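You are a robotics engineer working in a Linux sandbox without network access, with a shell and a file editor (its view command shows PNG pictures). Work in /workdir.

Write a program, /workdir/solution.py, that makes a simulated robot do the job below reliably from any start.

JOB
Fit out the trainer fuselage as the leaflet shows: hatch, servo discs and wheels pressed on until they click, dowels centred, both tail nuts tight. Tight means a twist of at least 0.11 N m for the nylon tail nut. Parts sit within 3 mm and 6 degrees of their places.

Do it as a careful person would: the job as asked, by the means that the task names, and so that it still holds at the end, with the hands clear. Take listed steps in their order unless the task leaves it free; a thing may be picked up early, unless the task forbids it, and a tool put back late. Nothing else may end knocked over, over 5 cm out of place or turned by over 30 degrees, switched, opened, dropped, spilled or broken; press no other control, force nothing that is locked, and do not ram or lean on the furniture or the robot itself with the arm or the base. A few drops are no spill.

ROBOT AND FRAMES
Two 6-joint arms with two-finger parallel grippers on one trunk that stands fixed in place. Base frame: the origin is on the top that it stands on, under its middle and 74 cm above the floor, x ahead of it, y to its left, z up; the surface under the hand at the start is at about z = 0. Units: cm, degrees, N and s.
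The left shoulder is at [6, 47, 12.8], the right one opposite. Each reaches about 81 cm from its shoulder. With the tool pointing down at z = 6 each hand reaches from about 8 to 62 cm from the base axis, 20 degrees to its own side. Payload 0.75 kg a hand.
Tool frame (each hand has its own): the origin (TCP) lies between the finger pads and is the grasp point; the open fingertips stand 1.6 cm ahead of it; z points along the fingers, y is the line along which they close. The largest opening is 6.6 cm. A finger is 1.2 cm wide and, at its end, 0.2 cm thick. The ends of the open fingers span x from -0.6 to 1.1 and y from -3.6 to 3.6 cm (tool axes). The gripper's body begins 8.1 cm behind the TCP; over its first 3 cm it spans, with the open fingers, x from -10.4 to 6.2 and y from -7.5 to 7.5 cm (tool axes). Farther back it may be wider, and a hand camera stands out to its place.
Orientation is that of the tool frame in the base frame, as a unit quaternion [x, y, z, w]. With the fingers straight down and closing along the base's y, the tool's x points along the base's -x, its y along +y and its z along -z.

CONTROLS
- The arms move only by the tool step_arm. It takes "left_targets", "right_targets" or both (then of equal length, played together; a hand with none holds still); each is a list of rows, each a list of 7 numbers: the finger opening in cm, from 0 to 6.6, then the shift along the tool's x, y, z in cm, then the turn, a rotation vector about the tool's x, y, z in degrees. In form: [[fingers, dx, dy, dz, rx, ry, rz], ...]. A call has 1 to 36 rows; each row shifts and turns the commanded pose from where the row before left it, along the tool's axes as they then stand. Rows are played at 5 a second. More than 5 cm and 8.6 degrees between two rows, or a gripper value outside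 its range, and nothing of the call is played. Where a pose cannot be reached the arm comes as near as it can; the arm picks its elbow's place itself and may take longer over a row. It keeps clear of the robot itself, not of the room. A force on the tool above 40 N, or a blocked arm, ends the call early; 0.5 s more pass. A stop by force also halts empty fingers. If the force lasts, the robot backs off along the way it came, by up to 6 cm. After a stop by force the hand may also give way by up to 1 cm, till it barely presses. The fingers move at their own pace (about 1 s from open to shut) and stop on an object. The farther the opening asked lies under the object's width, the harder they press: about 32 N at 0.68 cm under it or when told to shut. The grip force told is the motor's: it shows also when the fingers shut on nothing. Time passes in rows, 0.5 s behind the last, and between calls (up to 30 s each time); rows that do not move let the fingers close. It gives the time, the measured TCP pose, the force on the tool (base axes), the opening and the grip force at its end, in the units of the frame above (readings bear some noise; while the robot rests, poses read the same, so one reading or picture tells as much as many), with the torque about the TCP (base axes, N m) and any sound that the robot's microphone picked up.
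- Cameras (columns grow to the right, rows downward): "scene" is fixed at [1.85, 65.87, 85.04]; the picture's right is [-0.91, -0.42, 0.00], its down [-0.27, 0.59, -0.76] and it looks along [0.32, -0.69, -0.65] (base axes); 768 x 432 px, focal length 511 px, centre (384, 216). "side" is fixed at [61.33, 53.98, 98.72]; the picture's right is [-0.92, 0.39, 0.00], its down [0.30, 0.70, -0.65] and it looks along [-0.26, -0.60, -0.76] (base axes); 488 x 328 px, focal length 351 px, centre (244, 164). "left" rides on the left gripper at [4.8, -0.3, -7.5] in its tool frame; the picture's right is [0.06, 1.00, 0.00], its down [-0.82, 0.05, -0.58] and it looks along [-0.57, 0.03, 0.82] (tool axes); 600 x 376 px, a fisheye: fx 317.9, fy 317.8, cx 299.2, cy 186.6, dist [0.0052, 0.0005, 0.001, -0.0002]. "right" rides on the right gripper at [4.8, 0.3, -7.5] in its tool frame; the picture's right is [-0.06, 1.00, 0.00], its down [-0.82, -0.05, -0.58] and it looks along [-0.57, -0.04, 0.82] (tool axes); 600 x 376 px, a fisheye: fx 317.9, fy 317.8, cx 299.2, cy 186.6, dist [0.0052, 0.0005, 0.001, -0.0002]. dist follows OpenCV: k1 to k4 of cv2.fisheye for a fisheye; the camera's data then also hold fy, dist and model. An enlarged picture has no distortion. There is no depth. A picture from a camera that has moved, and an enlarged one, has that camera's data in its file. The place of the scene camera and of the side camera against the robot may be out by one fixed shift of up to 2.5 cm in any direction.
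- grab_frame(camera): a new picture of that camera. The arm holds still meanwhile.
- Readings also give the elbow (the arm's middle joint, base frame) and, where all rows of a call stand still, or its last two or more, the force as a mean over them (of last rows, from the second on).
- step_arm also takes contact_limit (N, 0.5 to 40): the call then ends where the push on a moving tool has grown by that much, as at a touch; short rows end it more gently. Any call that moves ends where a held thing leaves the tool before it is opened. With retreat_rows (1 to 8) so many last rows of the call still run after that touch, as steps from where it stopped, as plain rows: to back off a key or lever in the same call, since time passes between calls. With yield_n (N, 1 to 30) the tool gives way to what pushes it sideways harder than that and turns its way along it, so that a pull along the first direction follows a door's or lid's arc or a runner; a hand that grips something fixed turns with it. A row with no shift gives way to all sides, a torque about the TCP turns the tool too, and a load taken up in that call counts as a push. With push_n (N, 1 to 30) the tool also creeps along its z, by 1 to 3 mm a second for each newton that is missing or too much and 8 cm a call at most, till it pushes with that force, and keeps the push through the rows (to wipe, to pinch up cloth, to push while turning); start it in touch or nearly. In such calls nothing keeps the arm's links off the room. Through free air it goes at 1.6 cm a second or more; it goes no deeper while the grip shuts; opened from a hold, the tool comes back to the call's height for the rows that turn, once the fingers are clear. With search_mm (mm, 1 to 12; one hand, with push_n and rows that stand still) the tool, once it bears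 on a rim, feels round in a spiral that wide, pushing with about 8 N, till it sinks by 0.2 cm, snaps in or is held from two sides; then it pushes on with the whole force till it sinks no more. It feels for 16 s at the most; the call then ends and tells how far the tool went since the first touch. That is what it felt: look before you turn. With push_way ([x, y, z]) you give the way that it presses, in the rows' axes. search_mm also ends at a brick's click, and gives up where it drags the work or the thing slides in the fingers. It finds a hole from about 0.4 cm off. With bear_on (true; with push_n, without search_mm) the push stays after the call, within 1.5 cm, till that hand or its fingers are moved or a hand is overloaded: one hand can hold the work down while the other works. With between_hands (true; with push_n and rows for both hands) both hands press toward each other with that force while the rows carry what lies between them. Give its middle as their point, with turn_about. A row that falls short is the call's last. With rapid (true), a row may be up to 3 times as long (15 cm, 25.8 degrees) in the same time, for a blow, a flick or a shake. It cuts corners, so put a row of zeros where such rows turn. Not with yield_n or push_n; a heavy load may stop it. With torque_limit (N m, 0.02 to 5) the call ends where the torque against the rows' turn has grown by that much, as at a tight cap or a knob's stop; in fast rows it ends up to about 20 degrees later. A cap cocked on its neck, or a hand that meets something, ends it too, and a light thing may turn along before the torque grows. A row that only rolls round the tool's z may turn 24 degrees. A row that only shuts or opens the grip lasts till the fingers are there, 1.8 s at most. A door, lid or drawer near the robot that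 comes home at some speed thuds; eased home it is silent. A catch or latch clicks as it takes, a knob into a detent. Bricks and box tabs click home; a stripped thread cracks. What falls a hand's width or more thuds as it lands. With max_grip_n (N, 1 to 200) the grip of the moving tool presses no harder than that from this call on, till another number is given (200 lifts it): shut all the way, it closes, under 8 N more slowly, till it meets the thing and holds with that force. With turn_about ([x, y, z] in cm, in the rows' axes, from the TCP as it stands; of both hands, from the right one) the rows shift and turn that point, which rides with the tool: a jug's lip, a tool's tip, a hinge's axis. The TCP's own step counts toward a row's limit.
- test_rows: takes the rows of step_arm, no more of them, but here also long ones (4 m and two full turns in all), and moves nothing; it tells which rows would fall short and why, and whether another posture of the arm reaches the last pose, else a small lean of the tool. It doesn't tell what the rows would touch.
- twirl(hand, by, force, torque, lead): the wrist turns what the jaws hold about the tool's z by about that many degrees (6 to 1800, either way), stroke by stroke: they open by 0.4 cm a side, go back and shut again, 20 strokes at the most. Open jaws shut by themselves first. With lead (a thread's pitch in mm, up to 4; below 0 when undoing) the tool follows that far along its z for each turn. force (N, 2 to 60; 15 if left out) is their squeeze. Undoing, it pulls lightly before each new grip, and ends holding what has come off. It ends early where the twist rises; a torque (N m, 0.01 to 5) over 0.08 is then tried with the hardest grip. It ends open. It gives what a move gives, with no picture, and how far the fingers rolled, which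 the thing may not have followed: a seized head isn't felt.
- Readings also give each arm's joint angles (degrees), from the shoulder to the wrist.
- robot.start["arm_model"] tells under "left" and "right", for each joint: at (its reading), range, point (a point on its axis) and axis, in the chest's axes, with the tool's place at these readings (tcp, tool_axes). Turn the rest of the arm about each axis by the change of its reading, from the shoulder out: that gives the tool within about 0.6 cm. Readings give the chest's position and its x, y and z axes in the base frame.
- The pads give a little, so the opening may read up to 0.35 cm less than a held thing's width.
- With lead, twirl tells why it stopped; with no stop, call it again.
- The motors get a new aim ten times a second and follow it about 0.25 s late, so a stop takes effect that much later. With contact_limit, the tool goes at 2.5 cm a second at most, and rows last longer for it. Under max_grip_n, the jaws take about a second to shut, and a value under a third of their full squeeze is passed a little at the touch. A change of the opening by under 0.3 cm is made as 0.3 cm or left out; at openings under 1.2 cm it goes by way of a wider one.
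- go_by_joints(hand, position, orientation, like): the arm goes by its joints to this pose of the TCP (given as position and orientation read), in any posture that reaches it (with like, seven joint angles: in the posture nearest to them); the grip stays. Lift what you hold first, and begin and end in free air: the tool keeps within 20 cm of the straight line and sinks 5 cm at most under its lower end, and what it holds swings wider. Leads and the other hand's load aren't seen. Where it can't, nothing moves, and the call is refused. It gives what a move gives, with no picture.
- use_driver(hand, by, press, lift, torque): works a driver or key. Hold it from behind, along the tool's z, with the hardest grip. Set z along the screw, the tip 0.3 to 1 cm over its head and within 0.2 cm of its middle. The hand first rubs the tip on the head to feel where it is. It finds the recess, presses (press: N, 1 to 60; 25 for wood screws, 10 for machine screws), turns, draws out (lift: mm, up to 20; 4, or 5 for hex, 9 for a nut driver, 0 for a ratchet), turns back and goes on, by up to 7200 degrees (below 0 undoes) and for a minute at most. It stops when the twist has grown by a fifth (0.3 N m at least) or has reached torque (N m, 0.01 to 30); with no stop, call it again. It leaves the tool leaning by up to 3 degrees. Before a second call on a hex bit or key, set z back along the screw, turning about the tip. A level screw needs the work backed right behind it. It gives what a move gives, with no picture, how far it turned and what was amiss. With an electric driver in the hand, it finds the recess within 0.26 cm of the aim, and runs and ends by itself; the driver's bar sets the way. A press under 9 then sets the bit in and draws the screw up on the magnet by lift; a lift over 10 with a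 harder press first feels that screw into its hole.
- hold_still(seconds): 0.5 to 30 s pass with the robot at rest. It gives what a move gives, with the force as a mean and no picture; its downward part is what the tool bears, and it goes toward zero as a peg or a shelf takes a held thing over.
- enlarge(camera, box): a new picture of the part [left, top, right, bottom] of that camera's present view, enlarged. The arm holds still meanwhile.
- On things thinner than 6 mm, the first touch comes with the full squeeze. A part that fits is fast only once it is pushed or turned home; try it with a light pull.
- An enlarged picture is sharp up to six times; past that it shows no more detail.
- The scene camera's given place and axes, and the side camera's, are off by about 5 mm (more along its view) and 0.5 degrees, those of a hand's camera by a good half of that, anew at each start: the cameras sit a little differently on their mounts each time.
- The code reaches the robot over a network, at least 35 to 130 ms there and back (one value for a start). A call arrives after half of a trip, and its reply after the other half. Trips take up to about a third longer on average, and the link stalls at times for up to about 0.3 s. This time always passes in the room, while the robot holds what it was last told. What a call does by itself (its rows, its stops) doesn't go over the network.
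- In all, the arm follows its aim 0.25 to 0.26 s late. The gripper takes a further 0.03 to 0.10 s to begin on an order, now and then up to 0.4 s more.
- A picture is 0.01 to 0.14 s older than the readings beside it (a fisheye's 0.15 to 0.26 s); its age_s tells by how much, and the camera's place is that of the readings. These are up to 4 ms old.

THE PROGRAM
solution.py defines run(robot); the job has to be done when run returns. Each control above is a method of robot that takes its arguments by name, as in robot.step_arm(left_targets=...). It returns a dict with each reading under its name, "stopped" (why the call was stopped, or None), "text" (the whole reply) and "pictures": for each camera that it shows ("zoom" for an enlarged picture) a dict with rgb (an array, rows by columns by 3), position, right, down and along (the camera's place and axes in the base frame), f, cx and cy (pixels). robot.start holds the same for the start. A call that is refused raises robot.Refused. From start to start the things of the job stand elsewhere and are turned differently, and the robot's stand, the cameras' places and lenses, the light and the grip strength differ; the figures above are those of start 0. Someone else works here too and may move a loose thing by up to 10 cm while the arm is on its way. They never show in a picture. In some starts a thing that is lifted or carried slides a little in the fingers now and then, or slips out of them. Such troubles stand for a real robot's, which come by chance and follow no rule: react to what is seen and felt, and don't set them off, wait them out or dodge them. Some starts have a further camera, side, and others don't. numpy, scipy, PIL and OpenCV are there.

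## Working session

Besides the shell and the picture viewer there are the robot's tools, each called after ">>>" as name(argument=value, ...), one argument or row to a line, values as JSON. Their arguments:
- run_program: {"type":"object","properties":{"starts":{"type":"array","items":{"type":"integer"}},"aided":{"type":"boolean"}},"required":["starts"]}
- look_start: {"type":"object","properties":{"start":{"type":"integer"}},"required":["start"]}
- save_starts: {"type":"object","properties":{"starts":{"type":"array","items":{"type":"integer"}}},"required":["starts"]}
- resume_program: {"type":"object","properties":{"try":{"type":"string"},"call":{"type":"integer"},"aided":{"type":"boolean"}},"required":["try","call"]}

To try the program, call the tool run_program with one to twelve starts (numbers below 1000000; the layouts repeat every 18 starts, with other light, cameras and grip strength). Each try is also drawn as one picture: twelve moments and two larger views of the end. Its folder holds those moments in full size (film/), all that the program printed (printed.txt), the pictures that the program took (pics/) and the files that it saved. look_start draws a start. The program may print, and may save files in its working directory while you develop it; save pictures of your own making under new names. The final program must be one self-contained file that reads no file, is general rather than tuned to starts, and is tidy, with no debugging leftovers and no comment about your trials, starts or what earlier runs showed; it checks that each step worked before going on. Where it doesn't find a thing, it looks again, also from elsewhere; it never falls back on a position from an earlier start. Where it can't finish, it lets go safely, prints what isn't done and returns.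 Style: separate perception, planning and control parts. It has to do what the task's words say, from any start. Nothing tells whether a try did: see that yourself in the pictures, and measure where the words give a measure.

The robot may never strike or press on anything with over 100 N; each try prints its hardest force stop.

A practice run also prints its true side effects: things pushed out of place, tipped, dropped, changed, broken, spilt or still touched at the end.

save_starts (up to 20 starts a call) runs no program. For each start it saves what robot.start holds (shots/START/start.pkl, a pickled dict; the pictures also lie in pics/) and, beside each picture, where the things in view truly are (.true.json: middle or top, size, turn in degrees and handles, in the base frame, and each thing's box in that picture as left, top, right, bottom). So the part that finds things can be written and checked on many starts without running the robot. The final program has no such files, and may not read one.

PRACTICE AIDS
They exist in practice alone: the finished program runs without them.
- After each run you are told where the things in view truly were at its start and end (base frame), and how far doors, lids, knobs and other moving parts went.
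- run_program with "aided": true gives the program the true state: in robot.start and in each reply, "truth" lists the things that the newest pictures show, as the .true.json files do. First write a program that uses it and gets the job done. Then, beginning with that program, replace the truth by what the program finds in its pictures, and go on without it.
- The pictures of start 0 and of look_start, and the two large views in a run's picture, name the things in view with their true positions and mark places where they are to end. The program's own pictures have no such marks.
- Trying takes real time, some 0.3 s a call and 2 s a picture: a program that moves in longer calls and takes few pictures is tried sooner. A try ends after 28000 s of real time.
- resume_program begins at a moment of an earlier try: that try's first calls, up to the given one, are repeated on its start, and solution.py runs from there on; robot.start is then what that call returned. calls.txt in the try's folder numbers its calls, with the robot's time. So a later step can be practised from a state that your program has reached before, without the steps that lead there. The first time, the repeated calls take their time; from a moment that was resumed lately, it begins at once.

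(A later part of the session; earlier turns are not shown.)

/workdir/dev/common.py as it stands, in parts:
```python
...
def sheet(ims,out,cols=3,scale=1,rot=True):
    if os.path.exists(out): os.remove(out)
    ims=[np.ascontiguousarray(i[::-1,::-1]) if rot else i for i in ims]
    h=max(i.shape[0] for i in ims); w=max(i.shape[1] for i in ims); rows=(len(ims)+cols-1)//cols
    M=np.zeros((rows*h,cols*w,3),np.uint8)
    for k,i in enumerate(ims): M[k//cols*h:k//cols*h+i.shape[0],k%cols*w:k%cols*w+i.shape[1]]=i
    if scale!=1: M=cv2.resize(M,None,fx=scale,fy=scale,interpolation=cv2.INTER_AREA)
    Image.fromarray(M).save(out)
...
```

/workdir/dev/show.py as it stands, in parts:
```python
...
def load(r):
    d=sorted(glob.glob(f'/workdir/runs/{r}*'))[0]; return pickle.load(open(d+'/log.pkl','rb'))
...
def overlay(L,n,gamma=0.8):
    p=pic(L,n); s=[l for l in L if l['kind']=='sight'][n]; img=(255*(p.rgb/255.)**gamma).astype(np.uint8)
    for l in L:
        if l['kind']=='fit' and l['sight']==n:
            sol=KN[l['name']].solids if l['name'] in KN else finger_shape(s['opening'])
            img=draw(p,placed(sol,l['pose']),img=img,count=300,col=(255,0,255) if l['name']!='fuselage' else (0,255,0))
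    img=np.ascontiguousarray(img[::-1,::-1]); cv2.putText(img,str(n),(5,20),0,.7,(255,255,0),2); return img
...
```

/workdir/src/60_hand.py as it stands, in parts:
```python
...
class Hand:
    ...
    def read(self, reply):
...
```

```bash
cd /workdir && cat src/40_fit.py src/32_parts.py
```

```text
# ======================================================================================================
# PERCEPTION: fitting the outline of a shape to pictures
# ======================================================================================================
class Picture:
    """A distortion-free picture with its lens data and the camera's pose as it is read."""

    def __init__(self, data):
        self.rgb, self.f, self.centre = data["rgb"], float(data["f"]), np.array([data["cx"], data["cy"]]) - 0.5
        self.size = np.array(self.rgb.shape[1::-1])
        axes = Rotation.from_matrix(np.array([data["right"], data["down"], data["along"]]).T).as_matrix()
        self.camera = pose(data["position"], axes)
        self.levels = {}

    def project(self, points):
        return points[..., :2] / np.maximum(points[..., 2:], 1e-3) * self.f + self.centre

    def rays(self, pixels):
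        return np.concatenate([(pixels - self.centre) / self.f, np.ones(pixels.shape[:-1] + (1,))], axis=-1)

    def contains(self, pixels, margin=0):
        return np.all((pixels >= margin) & (pixels <= self.size - 1 - margin), axis=-1)

    def read(self, pixels, blur):
        """Colours at these pixels (rows x columns x 2) of the picture blurred by that much."""
        if blur not in self.levels:
            self.levels[blur] = cv2.GaussianBlur(self.rgb.astype(np.float32), (0, 0), blur)
        return cv2.remap(self.levels[blur], pixels.astype(np.float32), None, cv2.INTER_LINEAR, borderMode=cv2.BORDER_REPLICATE)


def tone(log_colours):
    """Log colours as brightness and two hue values, the hue weighted as the more dependable."""
    return log_colours @ np.array([[0.33, 0.9, 0.5], [0.34, -0.9, 0.5], [0.33, 0.0, -1.0]], np.float32)


class Outline:
    """Points on the visible edges of solids (given in the camera's frame), with the change of colour due at each."""

    def __init__(self, picture, solids, count, scale=1.0):
        ends, source = [np.zeros((0, 2, 3))], [np.zeros((0, 3), int)]
        for index, solid in enumerate(solids):
            if solid.traced:
                facing = (solid.planes[:, 3] > 0)[solid.sides]
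                pairs = solid.ends[(facing[:, 0] != facing[:, 1]) | (solid.sharp & facing[:, 0])]
                ends.append(solid.points[pairs])
                source.append(np.c_[np.full(len(pairs), index), pairs])
        ends, source = np.concatenate(ends), np.concatenate(source)
        low, high = self.clipped(picture, ends)
        along = ends[:, 1] - ends[:, 0]
        first, last = ends[:, 0] + low[:, None] * along, ends[:, 0] + high[:, None] * along
        chord = picture.project(last) - picture.project(first)
        length = np.linalg.norm(chord, axis=1) * (high > low)
        total = np.r_[0, np.cumsum(length)]
        marks = np.arange(1.0, total[-1], max(2.5 * scale, total[-1] / (3 * count)))
        edge = np.searchsorted(total, marks) - 1
        share = (marks - total[edge]) / length[edge]
        share = share * first[edge, 2] / (share * first[edge, 2] + (1 - share) * last[edge, 2])
        share = low[edge] + share * (high - low)[edge]
        points = ends[edge, 0] + share[:, None] * along[edge]
        pixels, normals = picture.project(points), unit(chord[edge] @ [[0, 1], [-1, 0]])
        rays = picture.rays(np.concatenate([pixels, pixels + 1.2 * scale * normals, pixels - 1.2 * scale * normals]))
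        depth, paint, face = (np.array(np.split(a, 3)) for a in cast(solids, rays))
        depth = np.minimum(depth, 1e3)
        gap = np.abs(np.sum(face[1] * (rays[2 * len(points):] * depth[2][:, None] - points), axis=1))
        crease = (np.sum(face[1] * face[2], axis=1) < 0.7) | (gap > 0.3)
        visible = (depth[0] > points[:, 2] - 0.04) & (depth[1:].min(0) > points[:, 2] - 0.5)
        keep = visible & ((paint[1] != paint[2]) | crease)
        change = tone(LOG_COLOURS[paint[1]] - LOG_COLOURS[paint[2]]) * [0.6, 1, 1]
        contrast = np.linalg.norm(change, axis=1)
        self.known = ((contrast > 0.12) & ~CHANGEABLE[paint[1]] & ~CHANGEABLE[paint[2]])[keep]
        self.weight = np.where(self.known, np.clip(0.5 + contrast[keep], 0, 1), 0.45)
        self.change, self.source, self.share = unit(change)[keep], source[edge][keep], share[keep]
        self.picture, self.points, self.pixels, self.normals = picture, points[keep], pixels[keep], normals[keep]

    @staticmethod
    def clipped(picture, ends):
        """The stretch of each edge that lies in the picture."""
        (left, top, _), (right, bottom, _) = picture.rays(np.array([[3.0, 3.0], picture.size - 4.0]))
        inside = ends @ np.array([[1, 0, -left], [-1, 0, right], [0, 1, -top], [0, -1, bottom]]).T
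        slope = inside[:, 1] - inside[:, 0]
        slope[slope == 0] = 1e-12
        crossing = -inside[:, 0] / slope
        return np.where(slope > 0, crossing, 0).max(1).clip(0, 1), np.where(slope < 0, crossing, 1).min(1).clip(0, 1)

    def gradient(self):
        """Pixels that each point moves across its edge, per centimetre along the camera's axes."""
        flat = self.normals * self.picture.f / self.points[:, 2:]
        return np.c_[flat, -np.sum(flat * self.points[:, :2], axis=1) / self.points[:, 2]]

    def jacobian(self):
        gradient = self.gradient()
        return np.c_[gradient, np.cross(self.points, gradient)]

    def response(self, reach, scale):
        """How much the picture looks like the due edge at whole steps of `scale` pixels to either side."""
        steps = np.arange(-reach - 1, reach + 2) * scale
        pixels = self.pixels[:, None] + steps[:, None] * self.normals[:, None]
        tangent = (self.normals @ [[0, 1], [-1, 0]])[:, None] * scale
        colours = sum(self.picture.read(pixels + side * tangent, 0.7 * scale) for side in (-1, 0, 1)) / 3
        rise = tone((colours[:, 2:] - colours[:, :-2]) / (colours[:, 1:-1].mean(2, keepdims=True) + 20))
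        plain = tone(colours[:, 2:] - colours[:, :-2])
        signed = np.einsum("ijk,ik->ij", rise, self.change)
        size = np.linalg.norm(rise, axis=2)
        strength = np.where(self.known[:, None], np.maximum(signed, 0.12 * size), size)
        sharpness = np.linalg.norm(plain, axis=2)
        return strength / (strength + 0.07) * self.picture.contains(pixels[:, 1:-1], 1), sharpness


class Evidence:
    """The edges found across an outline's points: for each point, the best few offsets and their scores."""

    def __init__(self, outline, reach, scale):
        score, sharpness = outline.response(reach, scale)
        middle, before, after = sharpness[:, 1:-1], sharpness[:, :-2], sharpness[:, 2:]
        peaks = np.where((middle >= before) & (middle > after), score[:, 1:-1], 0)
        peaks = np.clip((peaks - 0.15) / 0.7, 0, 1)
        order = np.argsort(-peaks, axis=1)[:, :8]
        take = lambda values: np.take_along_axis(values, order, 1)
        vertex = 0.5 * (take(before) - take(after)) / np.minimum(take(before + after - 2 * middle), -1e-6)
        self.offsets = (order + 1 - reach + vertex.clip(-0.5, 0.5)) * scale
        self.scores = take(peaks)

    def match(self, predicted, width):
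        """For each point the edge that goes best with the predicted offset, and how well."""
        merit = self.scores * np.exp(-0.5 * ((self.offsets - predicted[:, None]) / width[:, None]) ** 2)
        best, rows = merit.argmax(1), np.arange(len(merit))
        return self.offsets[rows, best], merit[rows, best]


class Fit:
    """A pose in the camera's frame, its covariance, and the share of the outline that the pictures bear out."""

    def __init__(self, found, covariance, quality=0.0, count=0, surprise=0.0):
        self.pose, self.covariance, self.quality, self.count, self.surprise = found, covariance, quality, count, surprise

    def spread(self, point):
        """Deviation of the place of a point of the shape, in centimetres."""
        return np.sqrt(np.trace(carried(self.covariance, shift(*-apply(self.pose, point)))[:3, :3]))


def search(design, evidence, weight, scale):
    """Promising starts, in units of the prior's deviations, from a grid over its most telling directions."""
    _, sizes, axes = np.linalg.svd(design, full_matrices=False)
    sizes = sizes / np.sqrt(len(design))
    step = 1.5 * scale
    while np.prod(2 * np.floor(2.8 * sizes / step) + 1) > 6000:
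        step *= 1.15
    ticks = [np.arange(-n, n + 1) * step / max(size, 1e-9) for size in sizes for n in [int(2.8 * size / step)]]
    grid = np.array(list(itertools.product(*ticks))) @ axes
    grid = grid[np.sum(grid ** 2, axis=1) < 13]
    some = np.arange(0, len(design), 1 + len(design) // 300)
    reach = int(np.abs(evidence.offsets).max() / scale) + 3
    offsets = np.arange(-reach, reach + 1) * scale
    field = (evidence.scores[some, :, None] * np.exp(-0.5 * ((evidence.offsets[some, :, None] - offsets) / step) ** 2)).max(1)
    cells = np.rint(grid @ design[some].T / scale).astype(int).clip(-reach, reach) + reach
    merit = field[np.arange(len(some)), cells] @ weight[some] / weight[some].sum() - 0.003 * np.sum(grid ** 2, axis=1)
    starts = []
    for index in np.argsort(-merit)[:200]:
        if len(starts) < 6 and all(np.sqrt(np.mean((design @ (grid[index] - s)) ** 2)) > 2 * step for s in starts):
            starts.append(grid[index])
    return starts, step


def settle(design, evidence, weight, start, prior_offset, widths, noise):
    """Robust least squares from a start; gives the step, its information matrix and each point's merit."""
    step = start
    for width in widths:
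        offsets, merit = evidence.match(design @ step, width * np.ones(len(design)))
        share = weight * merit / noise ** 2
        information = design.T @ (design * share[:, None]) + np.eye(len(step))
        step = np.linalg.solve(information, design.T @ (share * offsets) - prior_offset)
    return step, information, evidence.match(design @ step, widths[-1] * np.ones(len(design)))[1]


def fit(pictures, solids, guess, covariance, others=(), count=450):
    """Fits solids to pictures taken from one place. `guess` is their pose in the camera's frame, `covariance` that of
    a twist in that frame, and `others` are solids in that frame which may hide them or lie behind them."""
    values, vectors = np.linalg.eigh(covariance)
    root = vectors * np.sqrt(np.maximum(values, 1e-14))
    others = placed(others, np.eye(4), traced=False)
    found, state, left, result = guess, np.zeros(6), np.eye(6), Fit(guess, covariance)
    calm = 0
    for _ in range(9):
        scene = placed(solids, found) + others
        outlines = [o for o in (Outline(p, scene, count) for p in pictures) if len(o.points)]
        if sum(len(o.points) for o in outlines) < 15:
            return Fit(guess, covariance)
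        design = np.vstack([o.jacobian() for o in outlines]) @ root
        motion = np.sqrt(np.mean(np.sum((design @ left) ** 2, axis=1)))
        scale = 1 if motion < 6 else 2 if motion < 20 else 3 if motion < 40 else 5
        reach = int(np.clip(3.2 * motion / scale + 4, 5, 60))
        parts = [Evidence(o, reach, scale) for o in outlines]
        evidence, weight = parts[0], np.concatenate([o.weight for o in outlines])
        evidence.offsets, evidence.scores = np.vstack([e.offsets for e in parts]), np.vstack([e.scores for e in parts])
        noise = 0.35 * scale * np.sqrt(max(1.0, len(design) / 40))
        starts, width = search(design @ left, evidence, weight, scale) if motion > 2 else ([np.zeros(6)], 1.5)
        widths = np.geomspace(1.3 * width, 0.9 * scale, 7)
        trials = [settle(design, evidence, weight, left @ start, state, widths, noise) for start in starts]
        step, information, merit = max(trials, key=lambda t: t[2] @ weight / weight.sum() - 0.004 * np.sum((state + t[0]) ** 2))
        state = state + step
        found = twist_pose(root @ step) @ found
        moved = np.sqrt(np.mean((design @ step) ** 2))
        result = Fit(found, root @ np.linalg.inv(information) @ root.T, merit @ weight / weight.sum(), len(design), np.linalg.norm(state))
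        calm = calm + 1 if scale == 1 and moved < 1.0 else 0
        if calm >= 2 or (calm and moved < 0.25):
            break
        left = left * min(0.6, max(0.3 * moved, 0.7 * scale) / max(motion, 1e-6))
    return result


class Kind:
    """A sort of thing. Its frame lies under its middle, x forward; it looks the same after `period` degrees about z.
    `mark` is the colour by which it is first noticed; `stand` is what it is laid out on, at the height `raised`."""

    def __init__(self, name, solids, mark, period=360, stand=(), raised=0.0):
        self.name, self.solids, self.mark, self.period = name, solids, COLOUR_NAMES.index(mark), period
        self.stand, self.rests = stand, [shift(z=raised)]
        self.points = np.vstack([solid.points for solid in solids])
        self.centre = (self.points.min(0) + self.points.max(0)) / 2
        self.radius = np.linalg.norm(self.points - self.centre, axis=1).max()
        self.marked_area = max(ConvexHull(solid.points[:, :2]).volume for solid in solids if solid.colour == mark)


def mirrored(outline):
    return [(x, side * y) for x, y in outline for side in (1, -1)]


def bore(radius, centre, top):
    return rod(radius, "z", centre, (top - 0.1, top + 0.004), "hole", sides=16)


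SHAFT_Y, SHAFT_TOP, FLANGE = 1.0, 4.2, 2.62
WHEEL_RADIUS, WHEEL_HALF_WIDTH, DOWEL_HALF_LENGTH = 2.75, 0.87, 5.8
TYRE = [(WHEEL_RADIUS - 0.6 + 0.6 * np.cos(a), WHEEL_HALF_WIDTH * np.sin(a)) for a in np.radians(np.arange(-90, 91, 22.5))]

FUSELAGE = Kind("fuselage", fuselage_shape(), "red")
TANK = Kind("tank", [
    box(8.6, 4, (0, 3.8), "cream", 0.6), rod(0.87, "x", (0, 2.38), (4.3, 4.8), "black"),
    prism([(2.41, 0), (1.01, 0.8), (1.01, -0.8)], "z", (3.7, 3.804), "red"),
    *[rod(0.16, "x", (y, 2.35), (4.3, 5.6), "brass", sides=8) for y in (0.4, -0.4)]], "cream")
HATCH = Kind("hatch", [
    box(12.4, 8, (0.48, 0.96), "red", 0.18), box(3.4, 1.6, (0.7, 2.2), "white", 0.26),
    box(10.8, 6.9, (0, 0.48), "ply", traced=False)], "red", 180)
PACK = Kind("battery pack", [box(3, 5.2, (0, 2.8), "yellow", 0.37)], "yellow", 180)
RECEIVER = Kind("receiver", [box(2.8, 4.5, (0, 1.8), "slate", 0.18), box(2.2, 3.8, (1.7, 1.82), "white")], "white", 180)
SERVO = Kind("servo", [
    box(2, 4, (0, 3.6), "blue", 0.15), box(1.9, 5.4, (FLANGE, 2.83), "blue"), rod(0.8, "z", (0, SHAFT_Y), (3.5, 3.8), "blue"),
    turned([(0.26, 3.8), (0.26, 4.12), (0.2, SHAFT_TOP)], "z", (0, SHAFT_Y), "brass", sides=12)], "blue")
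DISC = Kind("servo disc", [
    turned([(1.16, 0.38), (1.2, 0.42), (1.2, 0.8), (1.16, 0.84)], "z", (0, 0), "white", sides=32),
    rod(0.6, "z", (0, 0), (0, 0.38), "white"), turned([(0.3, 0.84), (0.24, 0.92)], "z", (0, 0), "steel", sides=16)], "white", 0)
DOWEL = Kind("dowel", [
    turned([(0.22, -DOWEL_HALF_LENGTH), (0.3, -5.68), (0.3, 5.68), (0.22, DOWEL_HALF_LENGTH)], "y", (0, 0), "beech", sides=12)],
    "beech", 180, [box(2, (side * 3, side * 4.1), (-1.9, -0.1), "rack") for side in (1, -1)] + [box(3.3, 8.2, (-1.9, -1.6), "rack")], 1.9)
TAILPLANE = Kind("tailplane", [
    prism(mirrored([(4.0, 0), (1.8, 12), (0.6, 13), (-2.8, 13), (-3.6, 12.2)]), "z", (0, 0.6), "white"),
    *[box((-3.5, 1.7), (side * 8.6, side * 11.4), (0.5, 0.604), "red") for side in (1, -1)],
    *[bore(0.26, (0, side * STUD_Y), 0.6) for side in (1, -1)]], "white", 360, [box(4, 16, (-1.8, 0), "rack")], 1.8)
FIN = Kind("fin", [
    box(4, 9, (0, 0.4), "brown", faces=[(UP, "ply")]),
    prism([(4.0, 0.4), (-0.2, 10.4), (-1.2, 11.2), (-3.6, 11.2), (-4.4, 10), (-3.8, 0.4)], "y", 0.52, "red"),
    box((-3.9, 0.5), 0.53, (6.78, 8.2), "white"), *[bore(0.26, (0, side * STUD_Y), 0.4) for side in (1, -1)]], "red")
NUT = Kind("tail nut", [rod(0.9, "z", (0, 0), (0, 1.1), "black"), bore(0.24, (0, 0), 1.1)], "black", 0)
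WHEEL = Kind("wheel", [
    turned(TYRE, "y", (0, 0), "black"), rod(1.48, "y", (0, 0), 1.75, "lining"), rod(0.25, "y", (0, 0), 1.76, "hole", sides=12)],
    "black", 180, [box(4.2, 2.9, (-3.05, -2.15), "rack"), box(8.6, 3.7, (-3.05, -2.75), "rack")], 3.05)


def finger_shape(opening):
    """Both fingers in the tool's frame."""
    root = [(-1.93, 0.49, -3.2), (1.73, 0.28, -3.2), (-2.1, 2.3, -3.2), (1.78, 2.36, -3.2)]
    tip = [(x, y, 1.6) for x in (-0.14, 0.87) for y in (-0.016, 0.15)]
    bulge = [(-2.57, 0.67, -5), (-2.57, 2.7, -5), (2.62, 0.8, -4.45), (2.62, 2.63, -4.45), (2.8, 0.8, -5.2), (2.8, 2.7, -5.2)]
    bulge += [(x, y, -8) for x in (-2, 2) for y in (0.45, 2.7)]
    return [Solid([(x, side * (y + opening / 2), z) for x, y, z in points], "black")
            for side in (1, -1) for points in (root + tip, root + bulge)]


def gripper_shape():
    """The gripper behind the fingers: rail, camera and its stalk, motor, the block on its back, and the wrist."""
    rail = prism([(-1.9, -8), (1.9, -8), (-3, -10.4), (2.8, -10.4)], "y", 15, "black")
    extents = [((2.8, 6.2), 2.8, (-10.4, -7.9)), ((-4, 1.5), 3.6, (-17, -10)), ((-11, -4), 5.6, (-14, -9.7)), (8, 8, (-24, -14))]
    return [rail] + [box(*extent, "black") for extent in extents]
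```

```bash
cd /workdir && python dev/show.py 025_start5 436 500 | cut -c1-200; python dev/show.py 025_start5 p 60 61 63 64 65 66
```

```text
436   homed [ 0.02 -0.05 -0.01]
437   homed [0.   0.01 0.18]
438 t383.2 r carry_out/take/set_fingers n1  tip [-46.76  11.05   0.07] lag [ 0.42 -0.2  -0.02 -0.11  0.28  0.01] -++--+ F [-1.7 -0.3 10.3] o2.21  
439 >> servo disc grip miss [-0.06 -0.01  0.2 ] width -0.19 tilt 0.76 right 33.0
440 t384.7 r carry_out/slide/follow n5  tip [-46.87  11.22   3.64] lag [ 0.41  0.81  1.14 -0.24  0.02  0.45] ---++- F [-1.5 -0.5 -3.7] o2.21  
442   fit s61 servo disc q0.70 n127 s2.0 d [-0.04  0.02  0.06] [1.25 4.92 0.11]
443   fit s61 servo disc q0.71 n126 s0.9 d [-0.05  0.02  0.07] [1.05 5.35 0.77]
444 t395.6 r go/travel/follow n28  tip [-25.68   0.99  14.81] lag [-0.43  0.21  1.58  0.13 -0.38 -0.09] ++--++ F [-6.1 -6.  -2.6] o2.21  
446   fit s62 servo disc q0.85 n141 s3.1 d [-0.26  0.03  0.24] [-0.47 -5.78  0.08]
447   fit s62 servo disc q0.85 n138 s1.0 d [-0.25  0.03  0.23] [-0.25 -6.1   0.11]
448   fit s62 fuselage q0.86 n373 s0.8 d [-0.04 -0.    0.01] [ 0.1   0.06 -0.01]
449   homed [0.34 0.48 0.5 ]
450   homed [0.5  0.35 0.45]
451   homed [0.21 0.25 0.11]
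453   fit s63 servo disc q0.84 n139 s0.3 d [ 0.    0.   -0.01] [ 0.45 -0.72 -0.14]
454   fit s63 servo disc q0.85 n140 s0.2 d [ 0.  0. -0.] [ 0.41 -0.71 -0.11]
455   fit s63 fuselage q0.73 n355 s2.2 d [-0.07 -0.02 -0.06] [0.05 0.08 0.07]
456   homed [-0.02  0.3  -0.15]
457   homed [0.57 0.46 0.69]
458   homed [0.49 0.28 0.33]
459   homed [0.14 0.2  0.14]
461   fit s64 servo disc q0.90 n138 s0.0 d [ 0.  0. -0.] [ 0.02  0.02 -0.04]
462   fit s64 fuselage q0.75 n362 s2.4 d [-0.03 -0.05 -0.04] [-0.05 -0.01 -0.11]
463   homed [-0.    0.04  0.04]
464   homed [-0.06 -0.02  0.24]
465 >> servo disc 1 try 0 miss [-0.06 -0.02  0.09]
466 t406.2 r press/wiggle/push n11  tip [-25.55   0.74  13.07] lag [-0.11 -0.21 -0.46  0.05  0.27  0.07] ------ F [ 0.8 -0.3 11.8] o2.21  
467 >> press 10 [-0.04 -0.04  0.46] 
468 t408.9 r press/wiggle/push n11  tip [-25.45   0.73  12.5 ] lag [-0.03 -0.75 -0.79  0.06 -0.13  0.03] ------ F [ 4.4  3.5 17.6] o1.44  
469 >> press 18 [ 0.05 -0.04 -0.11] 
470 t411.7 r press/wiggle/push n11  tip [-25.45   0.74  12.48] lag [-0.02 -1.81 -1.28  0.08 -0.15  0.04] ------ F [ 3.2  2.9 25.3] o1.44  
471 >> press 26 [ 0.05 -0.03 -0.13] 
472 t412.9 r enter/press/push n3  tip [-25.48   0.77  12.67] lag [-0.02  1.47  0.39  0.03  0.04  0.04] ------ F [-3.  -2.9 -3.3] o1.44  
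473   homed [0.3  0.32 0.64]
474   homed [0.72 0.6  1.01]
475   homed [0.71 0.57 1.44]
477   fit s65 servo disc q0.24 n122 s2.8 d [ 0.03 -0.38 -0.07] [0.18 2.16 0.52]
478   fit s65 servo disc q0.24 n146 s4.4 d [-0.85  0.06 -0.53] [-4.64 11.16 -0.81]
479 >> servo disc 1 TROUBLE it is not in the hand as it was at [-46.69  11.06   0.18] from [-46.69  11.06   0.18]
480 t419.8 r go/travel/follow n29  tip [-36.34   8.23  11.97] lag [  9.2    8.49 -32.81   6.97  29.4   93.71] -+---- F [-1.4 -0.9 -0.4] o0.0 stopped in row 15 (right hand): the held thing left the too
481 >> TROUBLE in putting back it slipped out of the fingers
482 t420.7 r fit_part/recover/set_fingers n1  tip [-36.25   8.1   11.94] lag [-0.02 -0.02  0.06  0.03 -0.5  -0.04] -+---- F [1.5 2.6 0.3] o1.31  
483 t422.3 r back_off/slide/follow n5  tip [-36.93   7.71  15.63] lag [ 0.44  0.27  0.98 -0.   -0.34  0.04] ----++ F [-0.5  0.  -3.6] o1.31  
484 t424.9 r go/travel/follow n9  tip [-37.34   8.45  28.8 ] lag [-0.29  0.07  1.38 -0.04 -0.72 -0.16] +---++ F [ 1.2 -0.3 -0.9] o6.59  
486   fit s66 fuselage q0.81 n407 s1.7 d [0.02 0.08 0.06] [-0.06 -0.06  0.09]
487   fit s66 servo disc q0.94 n56 s0.9 d [ 0.12  0.05 -0.03] [0. 0. 0.]
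488   fit s66 servo disc q0.98 n57 s0.4 d [-0.01  0.01 -0.02] [ 0.   -0.03  0.  ]
489   fit s66 dowel q0.74 n101 s1.5 d [ 0.23 -0.06 -0.04] [0.03 0.09 0.76]
490   fit s66 dowel q0.84 n98 s1.0 d [ 0.18 -0.04 -0.01] [0.03 0.02 0.48]
491 t427.7 r go/travel/follow n9  tip [-43.36  17.27  28.53] lag [-0.34  0.04 -0.08 -0.15 -0.47  0.15] +-++++ F [4.1 2.6 3.5] o6.59  
493   fit s67 fuselage q0.87 n670 s0.7 d [ 0.01  0.01 -0.01] [-0.04  0.05  0.05]
494   fit s67 servo disc q0.91 n38 s1.1 d [ 0.16 -0.   -0.03] [ 0.06  0.11 -0.01]
495   fit s67 servo disc q0.91 n39 s0.8 d [ 0.04 -0.03 -0.03] [0.07 0.08 0.  ]
496   fit s67 tail nut q0.63 n41 s0.8 d [0.05 0.05 0.03] [ 0.03  0.08 -0.01]
497   fit s67 tail nut q0.69 n41 s0.2 d [ 0.03  0.01 -0.01] [-0.03  0.01 -0.  ]
498 t431.3 r go/travel/follow n12  tip [-26.61  21.89  28.69] lag [ 0.07 -0.56  1.08 -0.72 -0.21  0.48] ++-+-- F [-1.2 -5.1 -3.7] o6.59  
```

View /workdir/v/a.png

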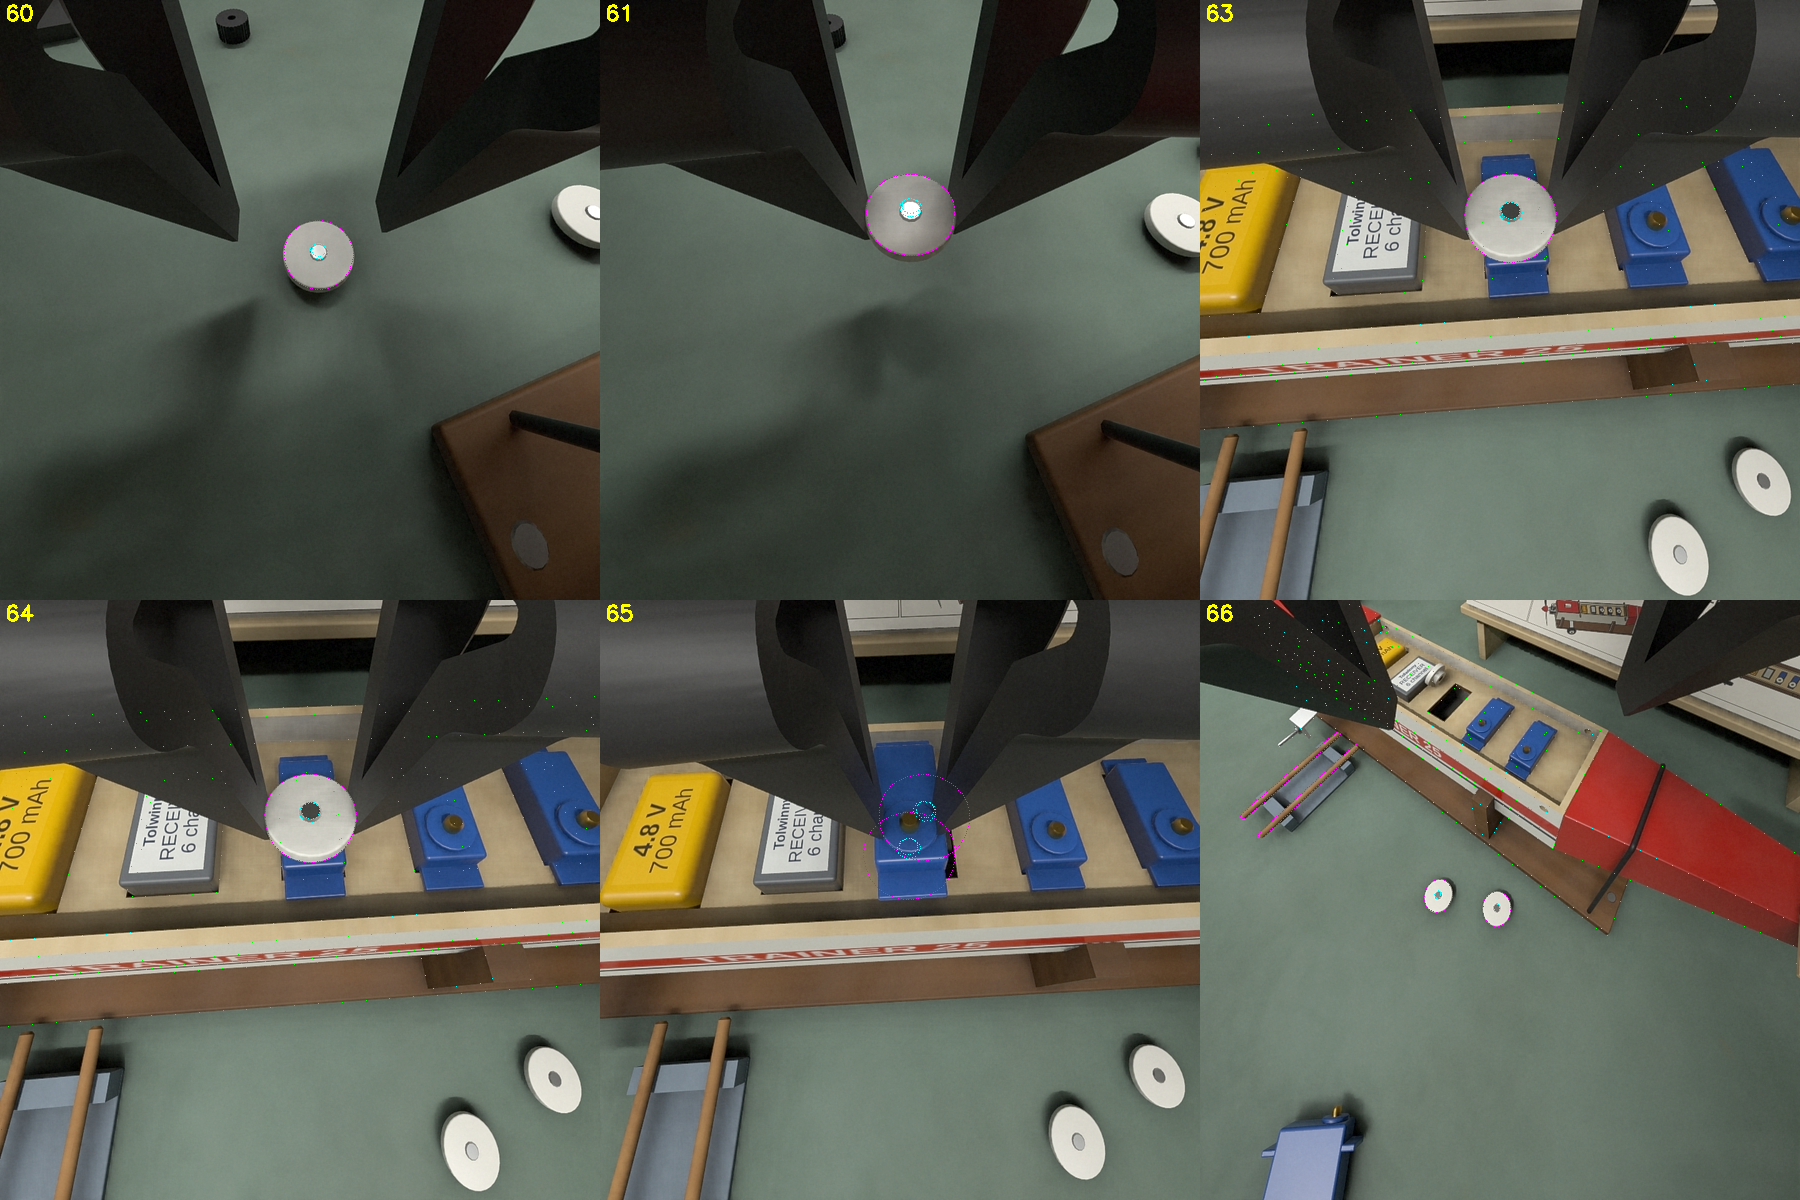

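```bash
cd /workdir && grep -l search_mm runs/*/calls.txt | head; grep -l push_n runs/*/calls.txt | head; python dev/show.py 025_start12 424 500 | cut -c1-200 | grep -v homed; python dev/show.py 025_start7 1108 1122 | cut -c1-200 | grep -v homed; python - <<'E'
import sys; sys.argv=['x']
exec(open('/workdir/dev/show.py').read().split("if __name__")[0])
A=load('025_start12'); B=load('025_start7')
sheet([overlay(A,n) for n in (61,62,66,67)]+[overlay(B,n) for n in (154,155)],'/workdir/v/a.png',3,1,rot=False)
E
```

```text
429 t395.5 r carry_out/take/set_fingers n1  tip [-39.54  10.53   0.13] lag [ 0.28  0.24  0.11 -0.14 -0.02  0.21] -++--+ F [0.5 0.8 7.9] o2.2  
430 >> servo disc grip miss [-0.02 -0.09  0.02] width -0.2 tilt 7.42 right 32.9
431 t397.1 r carry_out/slide/follow n5  tip [-39.55  10.49   3.75] lag [ 0.16  1.1   1.    0.04 -0.13  0.46] ---++- F [ 0.5 -0.7 -3.2] o2.2  
433   fit s62 servo disc q0.62 n137 s1.1 d [-0.07  0.02  0.11] [-0.09 -1.2   1.05]
434   fit s62 servo disc q0.60 n129 s1.4 d [ 0.15 -0.01 -0.33] [ 0.05 -8.66  0.18]
435 t401.6 r go/travel/follow n18  tip [-29.66   1.27  14.91] lag [-0.08  0.07  1.26  0.1  -0.12  0.27] ++-++- F [-4.  -3.6 -0.4] o2.2  
437   fit s63 servo disc q0.85 n138 s0.8 d [-0.03  0.01  0.06] [-0.15  1.28  0.82]
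438   fit s63 servo disc q0.84 n139 s0.3 d [-0.03  0.01  0.07] [0.1  1.77 0.4 ]
439   fit s63 fuselage q0.63 n236 s0.8 d [0.05 0.   0.01] [-0.05 -0.09  0.02]
444   fit s64 servo disc q0.87 n138 s0.4 d [-0.    0.01  0.01] [-0.03 -0.63  0.65]
445   fit s64 fuselage q0.60 n213 s3.8 d [ 0.   -0.   -0.13] [-0.06 -0.02  0.01]
451   fit s65 servo disc q0.83 n139 s0.2 d [ 0.  0. -0.] [-0.02 -0.26  0.26]
452   fit s65 servo disc q0.83 n141 s0.1 d [ 0.  0. -0.] [ 0.25 -0.16  0.26]
453   fit s65 fuselage q0.12 n210 s3.6 d [-0.04 -0.11 -0.02] [-0.17  0.12 -0.02]
459   fit s66 servo disc q0.85 n139 s0.1 d [ 0. -0. -0.] [ 0.08 -0.09  0.08]
460   fit s66 fuselage q0.60 n208 s1.4 d [ 0.03  0.01 -0.03] [-0.03 -0.05  0.01]
463 >> servo disc 2 try 0 miss [ 0.06 -0.05  0.17]
464 t415.3 r press/wiggle/push n11  tip [-29.78   0.95  13.19] lag [ 0.05 -0.65 -0.53 -0.48  0.07 -0.03] ------ F [-1.8 -2.2 13. ] o2.2  
465 >> press 10 [ 0.08 -0.05  0.56] 
466 t418.1 r press/wiggle/push n11  tip [-29.69   0.93  12.91] lag [ 0.01 -1.34 -1.08 -0.5  -0.29 -0.19] ------ F [-0.3 -0.3 17.5] o2.2  
467 >> press 18 [ 0.17 -0.07  0.28] 
468 t420.8 r press/wiggle/push n11  tip [-29.69   1.01  12.55] lag [-0.07 -1.95 -1.62 -0.44 -0.32 -0.32] ------ F [-0.5  0.  26.7] o2.06  
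469 >> press 26 [ 0.17  0.01 -0.08] 
470 t422.0 r enter/press/push n3  tip [-29.7   1.   12.6] lag [-0.01  1.36  0.12  0.24  0.26 -0.24] ------ F [ 0.6 -0.6  0.9] o2.06  
475   fit s67 servo disc q0.78 n137 s7.5 d [-0.    0.08  0.43] [18.18 -2.56  0.6 ]
476   fit s67 servo disc q0.78 n138 s7.5 d [-0.    0.08  0.43] [18.21 -2.65  0.53]
477   fit s67 fuselage q0.61 n211 s3.0 d [-0.07 -0.04 -0.01] [-0.05  0.08 -0.09]
483   fit s68 servo disc q0.75 n137 s0.9 d [0.01 0.01 0.01] [ 2.   -1.12  0.27]
484   fit s68 servo disc q0.75 n137 s0.8 d [0.01 0.01 0.01] [ 1.93 -1.26  0.15]
485   fit s68 fuselage q0.62 n168 s2.3 d [-0.05  0.09 -0.05] [0.18 0.08 0.13]
491   fit s69 servo disc q0.73 n137 s0.1 d [-0. -0.  0.] [ 0.21 -0.04 -0.13]
492   fit s69 servo disc q0.71 n137 s0.2 d [-0. -0. -0.] [ 0.16 -0.16 -0.3 ]
493   fit s69 fuselage q0.63 n176 s2.4 d [ 0.   -0.05  0.07] [-0.07 -0.05 -0.08]
496 >> servo disc 2 try 1 miss [0.17 0.19 0.47]
497 t436.1 r press/wiggle/push n11  tip [-29.37   1.17  13.15] lag [ 0.26 -1.34 -0.55  0.5   0.36 -0.21] ------ F [-8.9 -5.1 17.9] o2.06  
498 >> press 10 [0.17 0.19 0.86] 
499 t438.8 r press/wiggle/push n11  tip [-29.37   1.17  13.13] lag [ 0.31 -2.28 -1.28  0.55  0.14 -0.13] ------ F [-7.4 -4.6 27.5] o2.03  
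1108   fit s154 servo disc q0.87 n142 s3.1 d [0.13 0.06 0.2 ] [-0.02 -0.02  0.02]
1114 t993.8 r carry_out/take/set_fingers n1  tip [-34.46   8.7    0.26] lag [ 0.38  0.2   0.26  0.02 -0.12  0.02] -++--+ F [-0.1  0.6  5. ] o2.22  
1115 >> servo disc grip miss [ 0.03  0.03 -0.07] width -0.18 tilt 14.71 right 33.3
1116 t995.3 r carry_out/slide/follow n5  tip [-34.46   8.64   3.83] lag [ 0.18  1.14  0.94  0.02 -0.04  0.07] ---++- F [-1.5  0.2 -3.5] o2.22  
1118   fit s155 servo disc q0.48 n152 s0.8 d [-0.04 -0.02 -0.06] [-0.19 -1.3  -0.97]
1119   fit s155 servo disc q0.48 n150 s0.5 d [-0.04 -0.02 -0.06] [-0.15 -1.56 -0.95]
1120 >> servo disc 3 TROUBLE it is not in the hand as it was at [-34.49   8.67   0.51] from [-34.49   8.67   0.51]
1121 t996.7 r go/travel/follow n3  tip [-34.55   8.71   2.75] lag [-0.59 -0.05  0.44  0.4  -0.15 -0.76] +++--+ F [1.5 0.2 3.1] o2.22  
```

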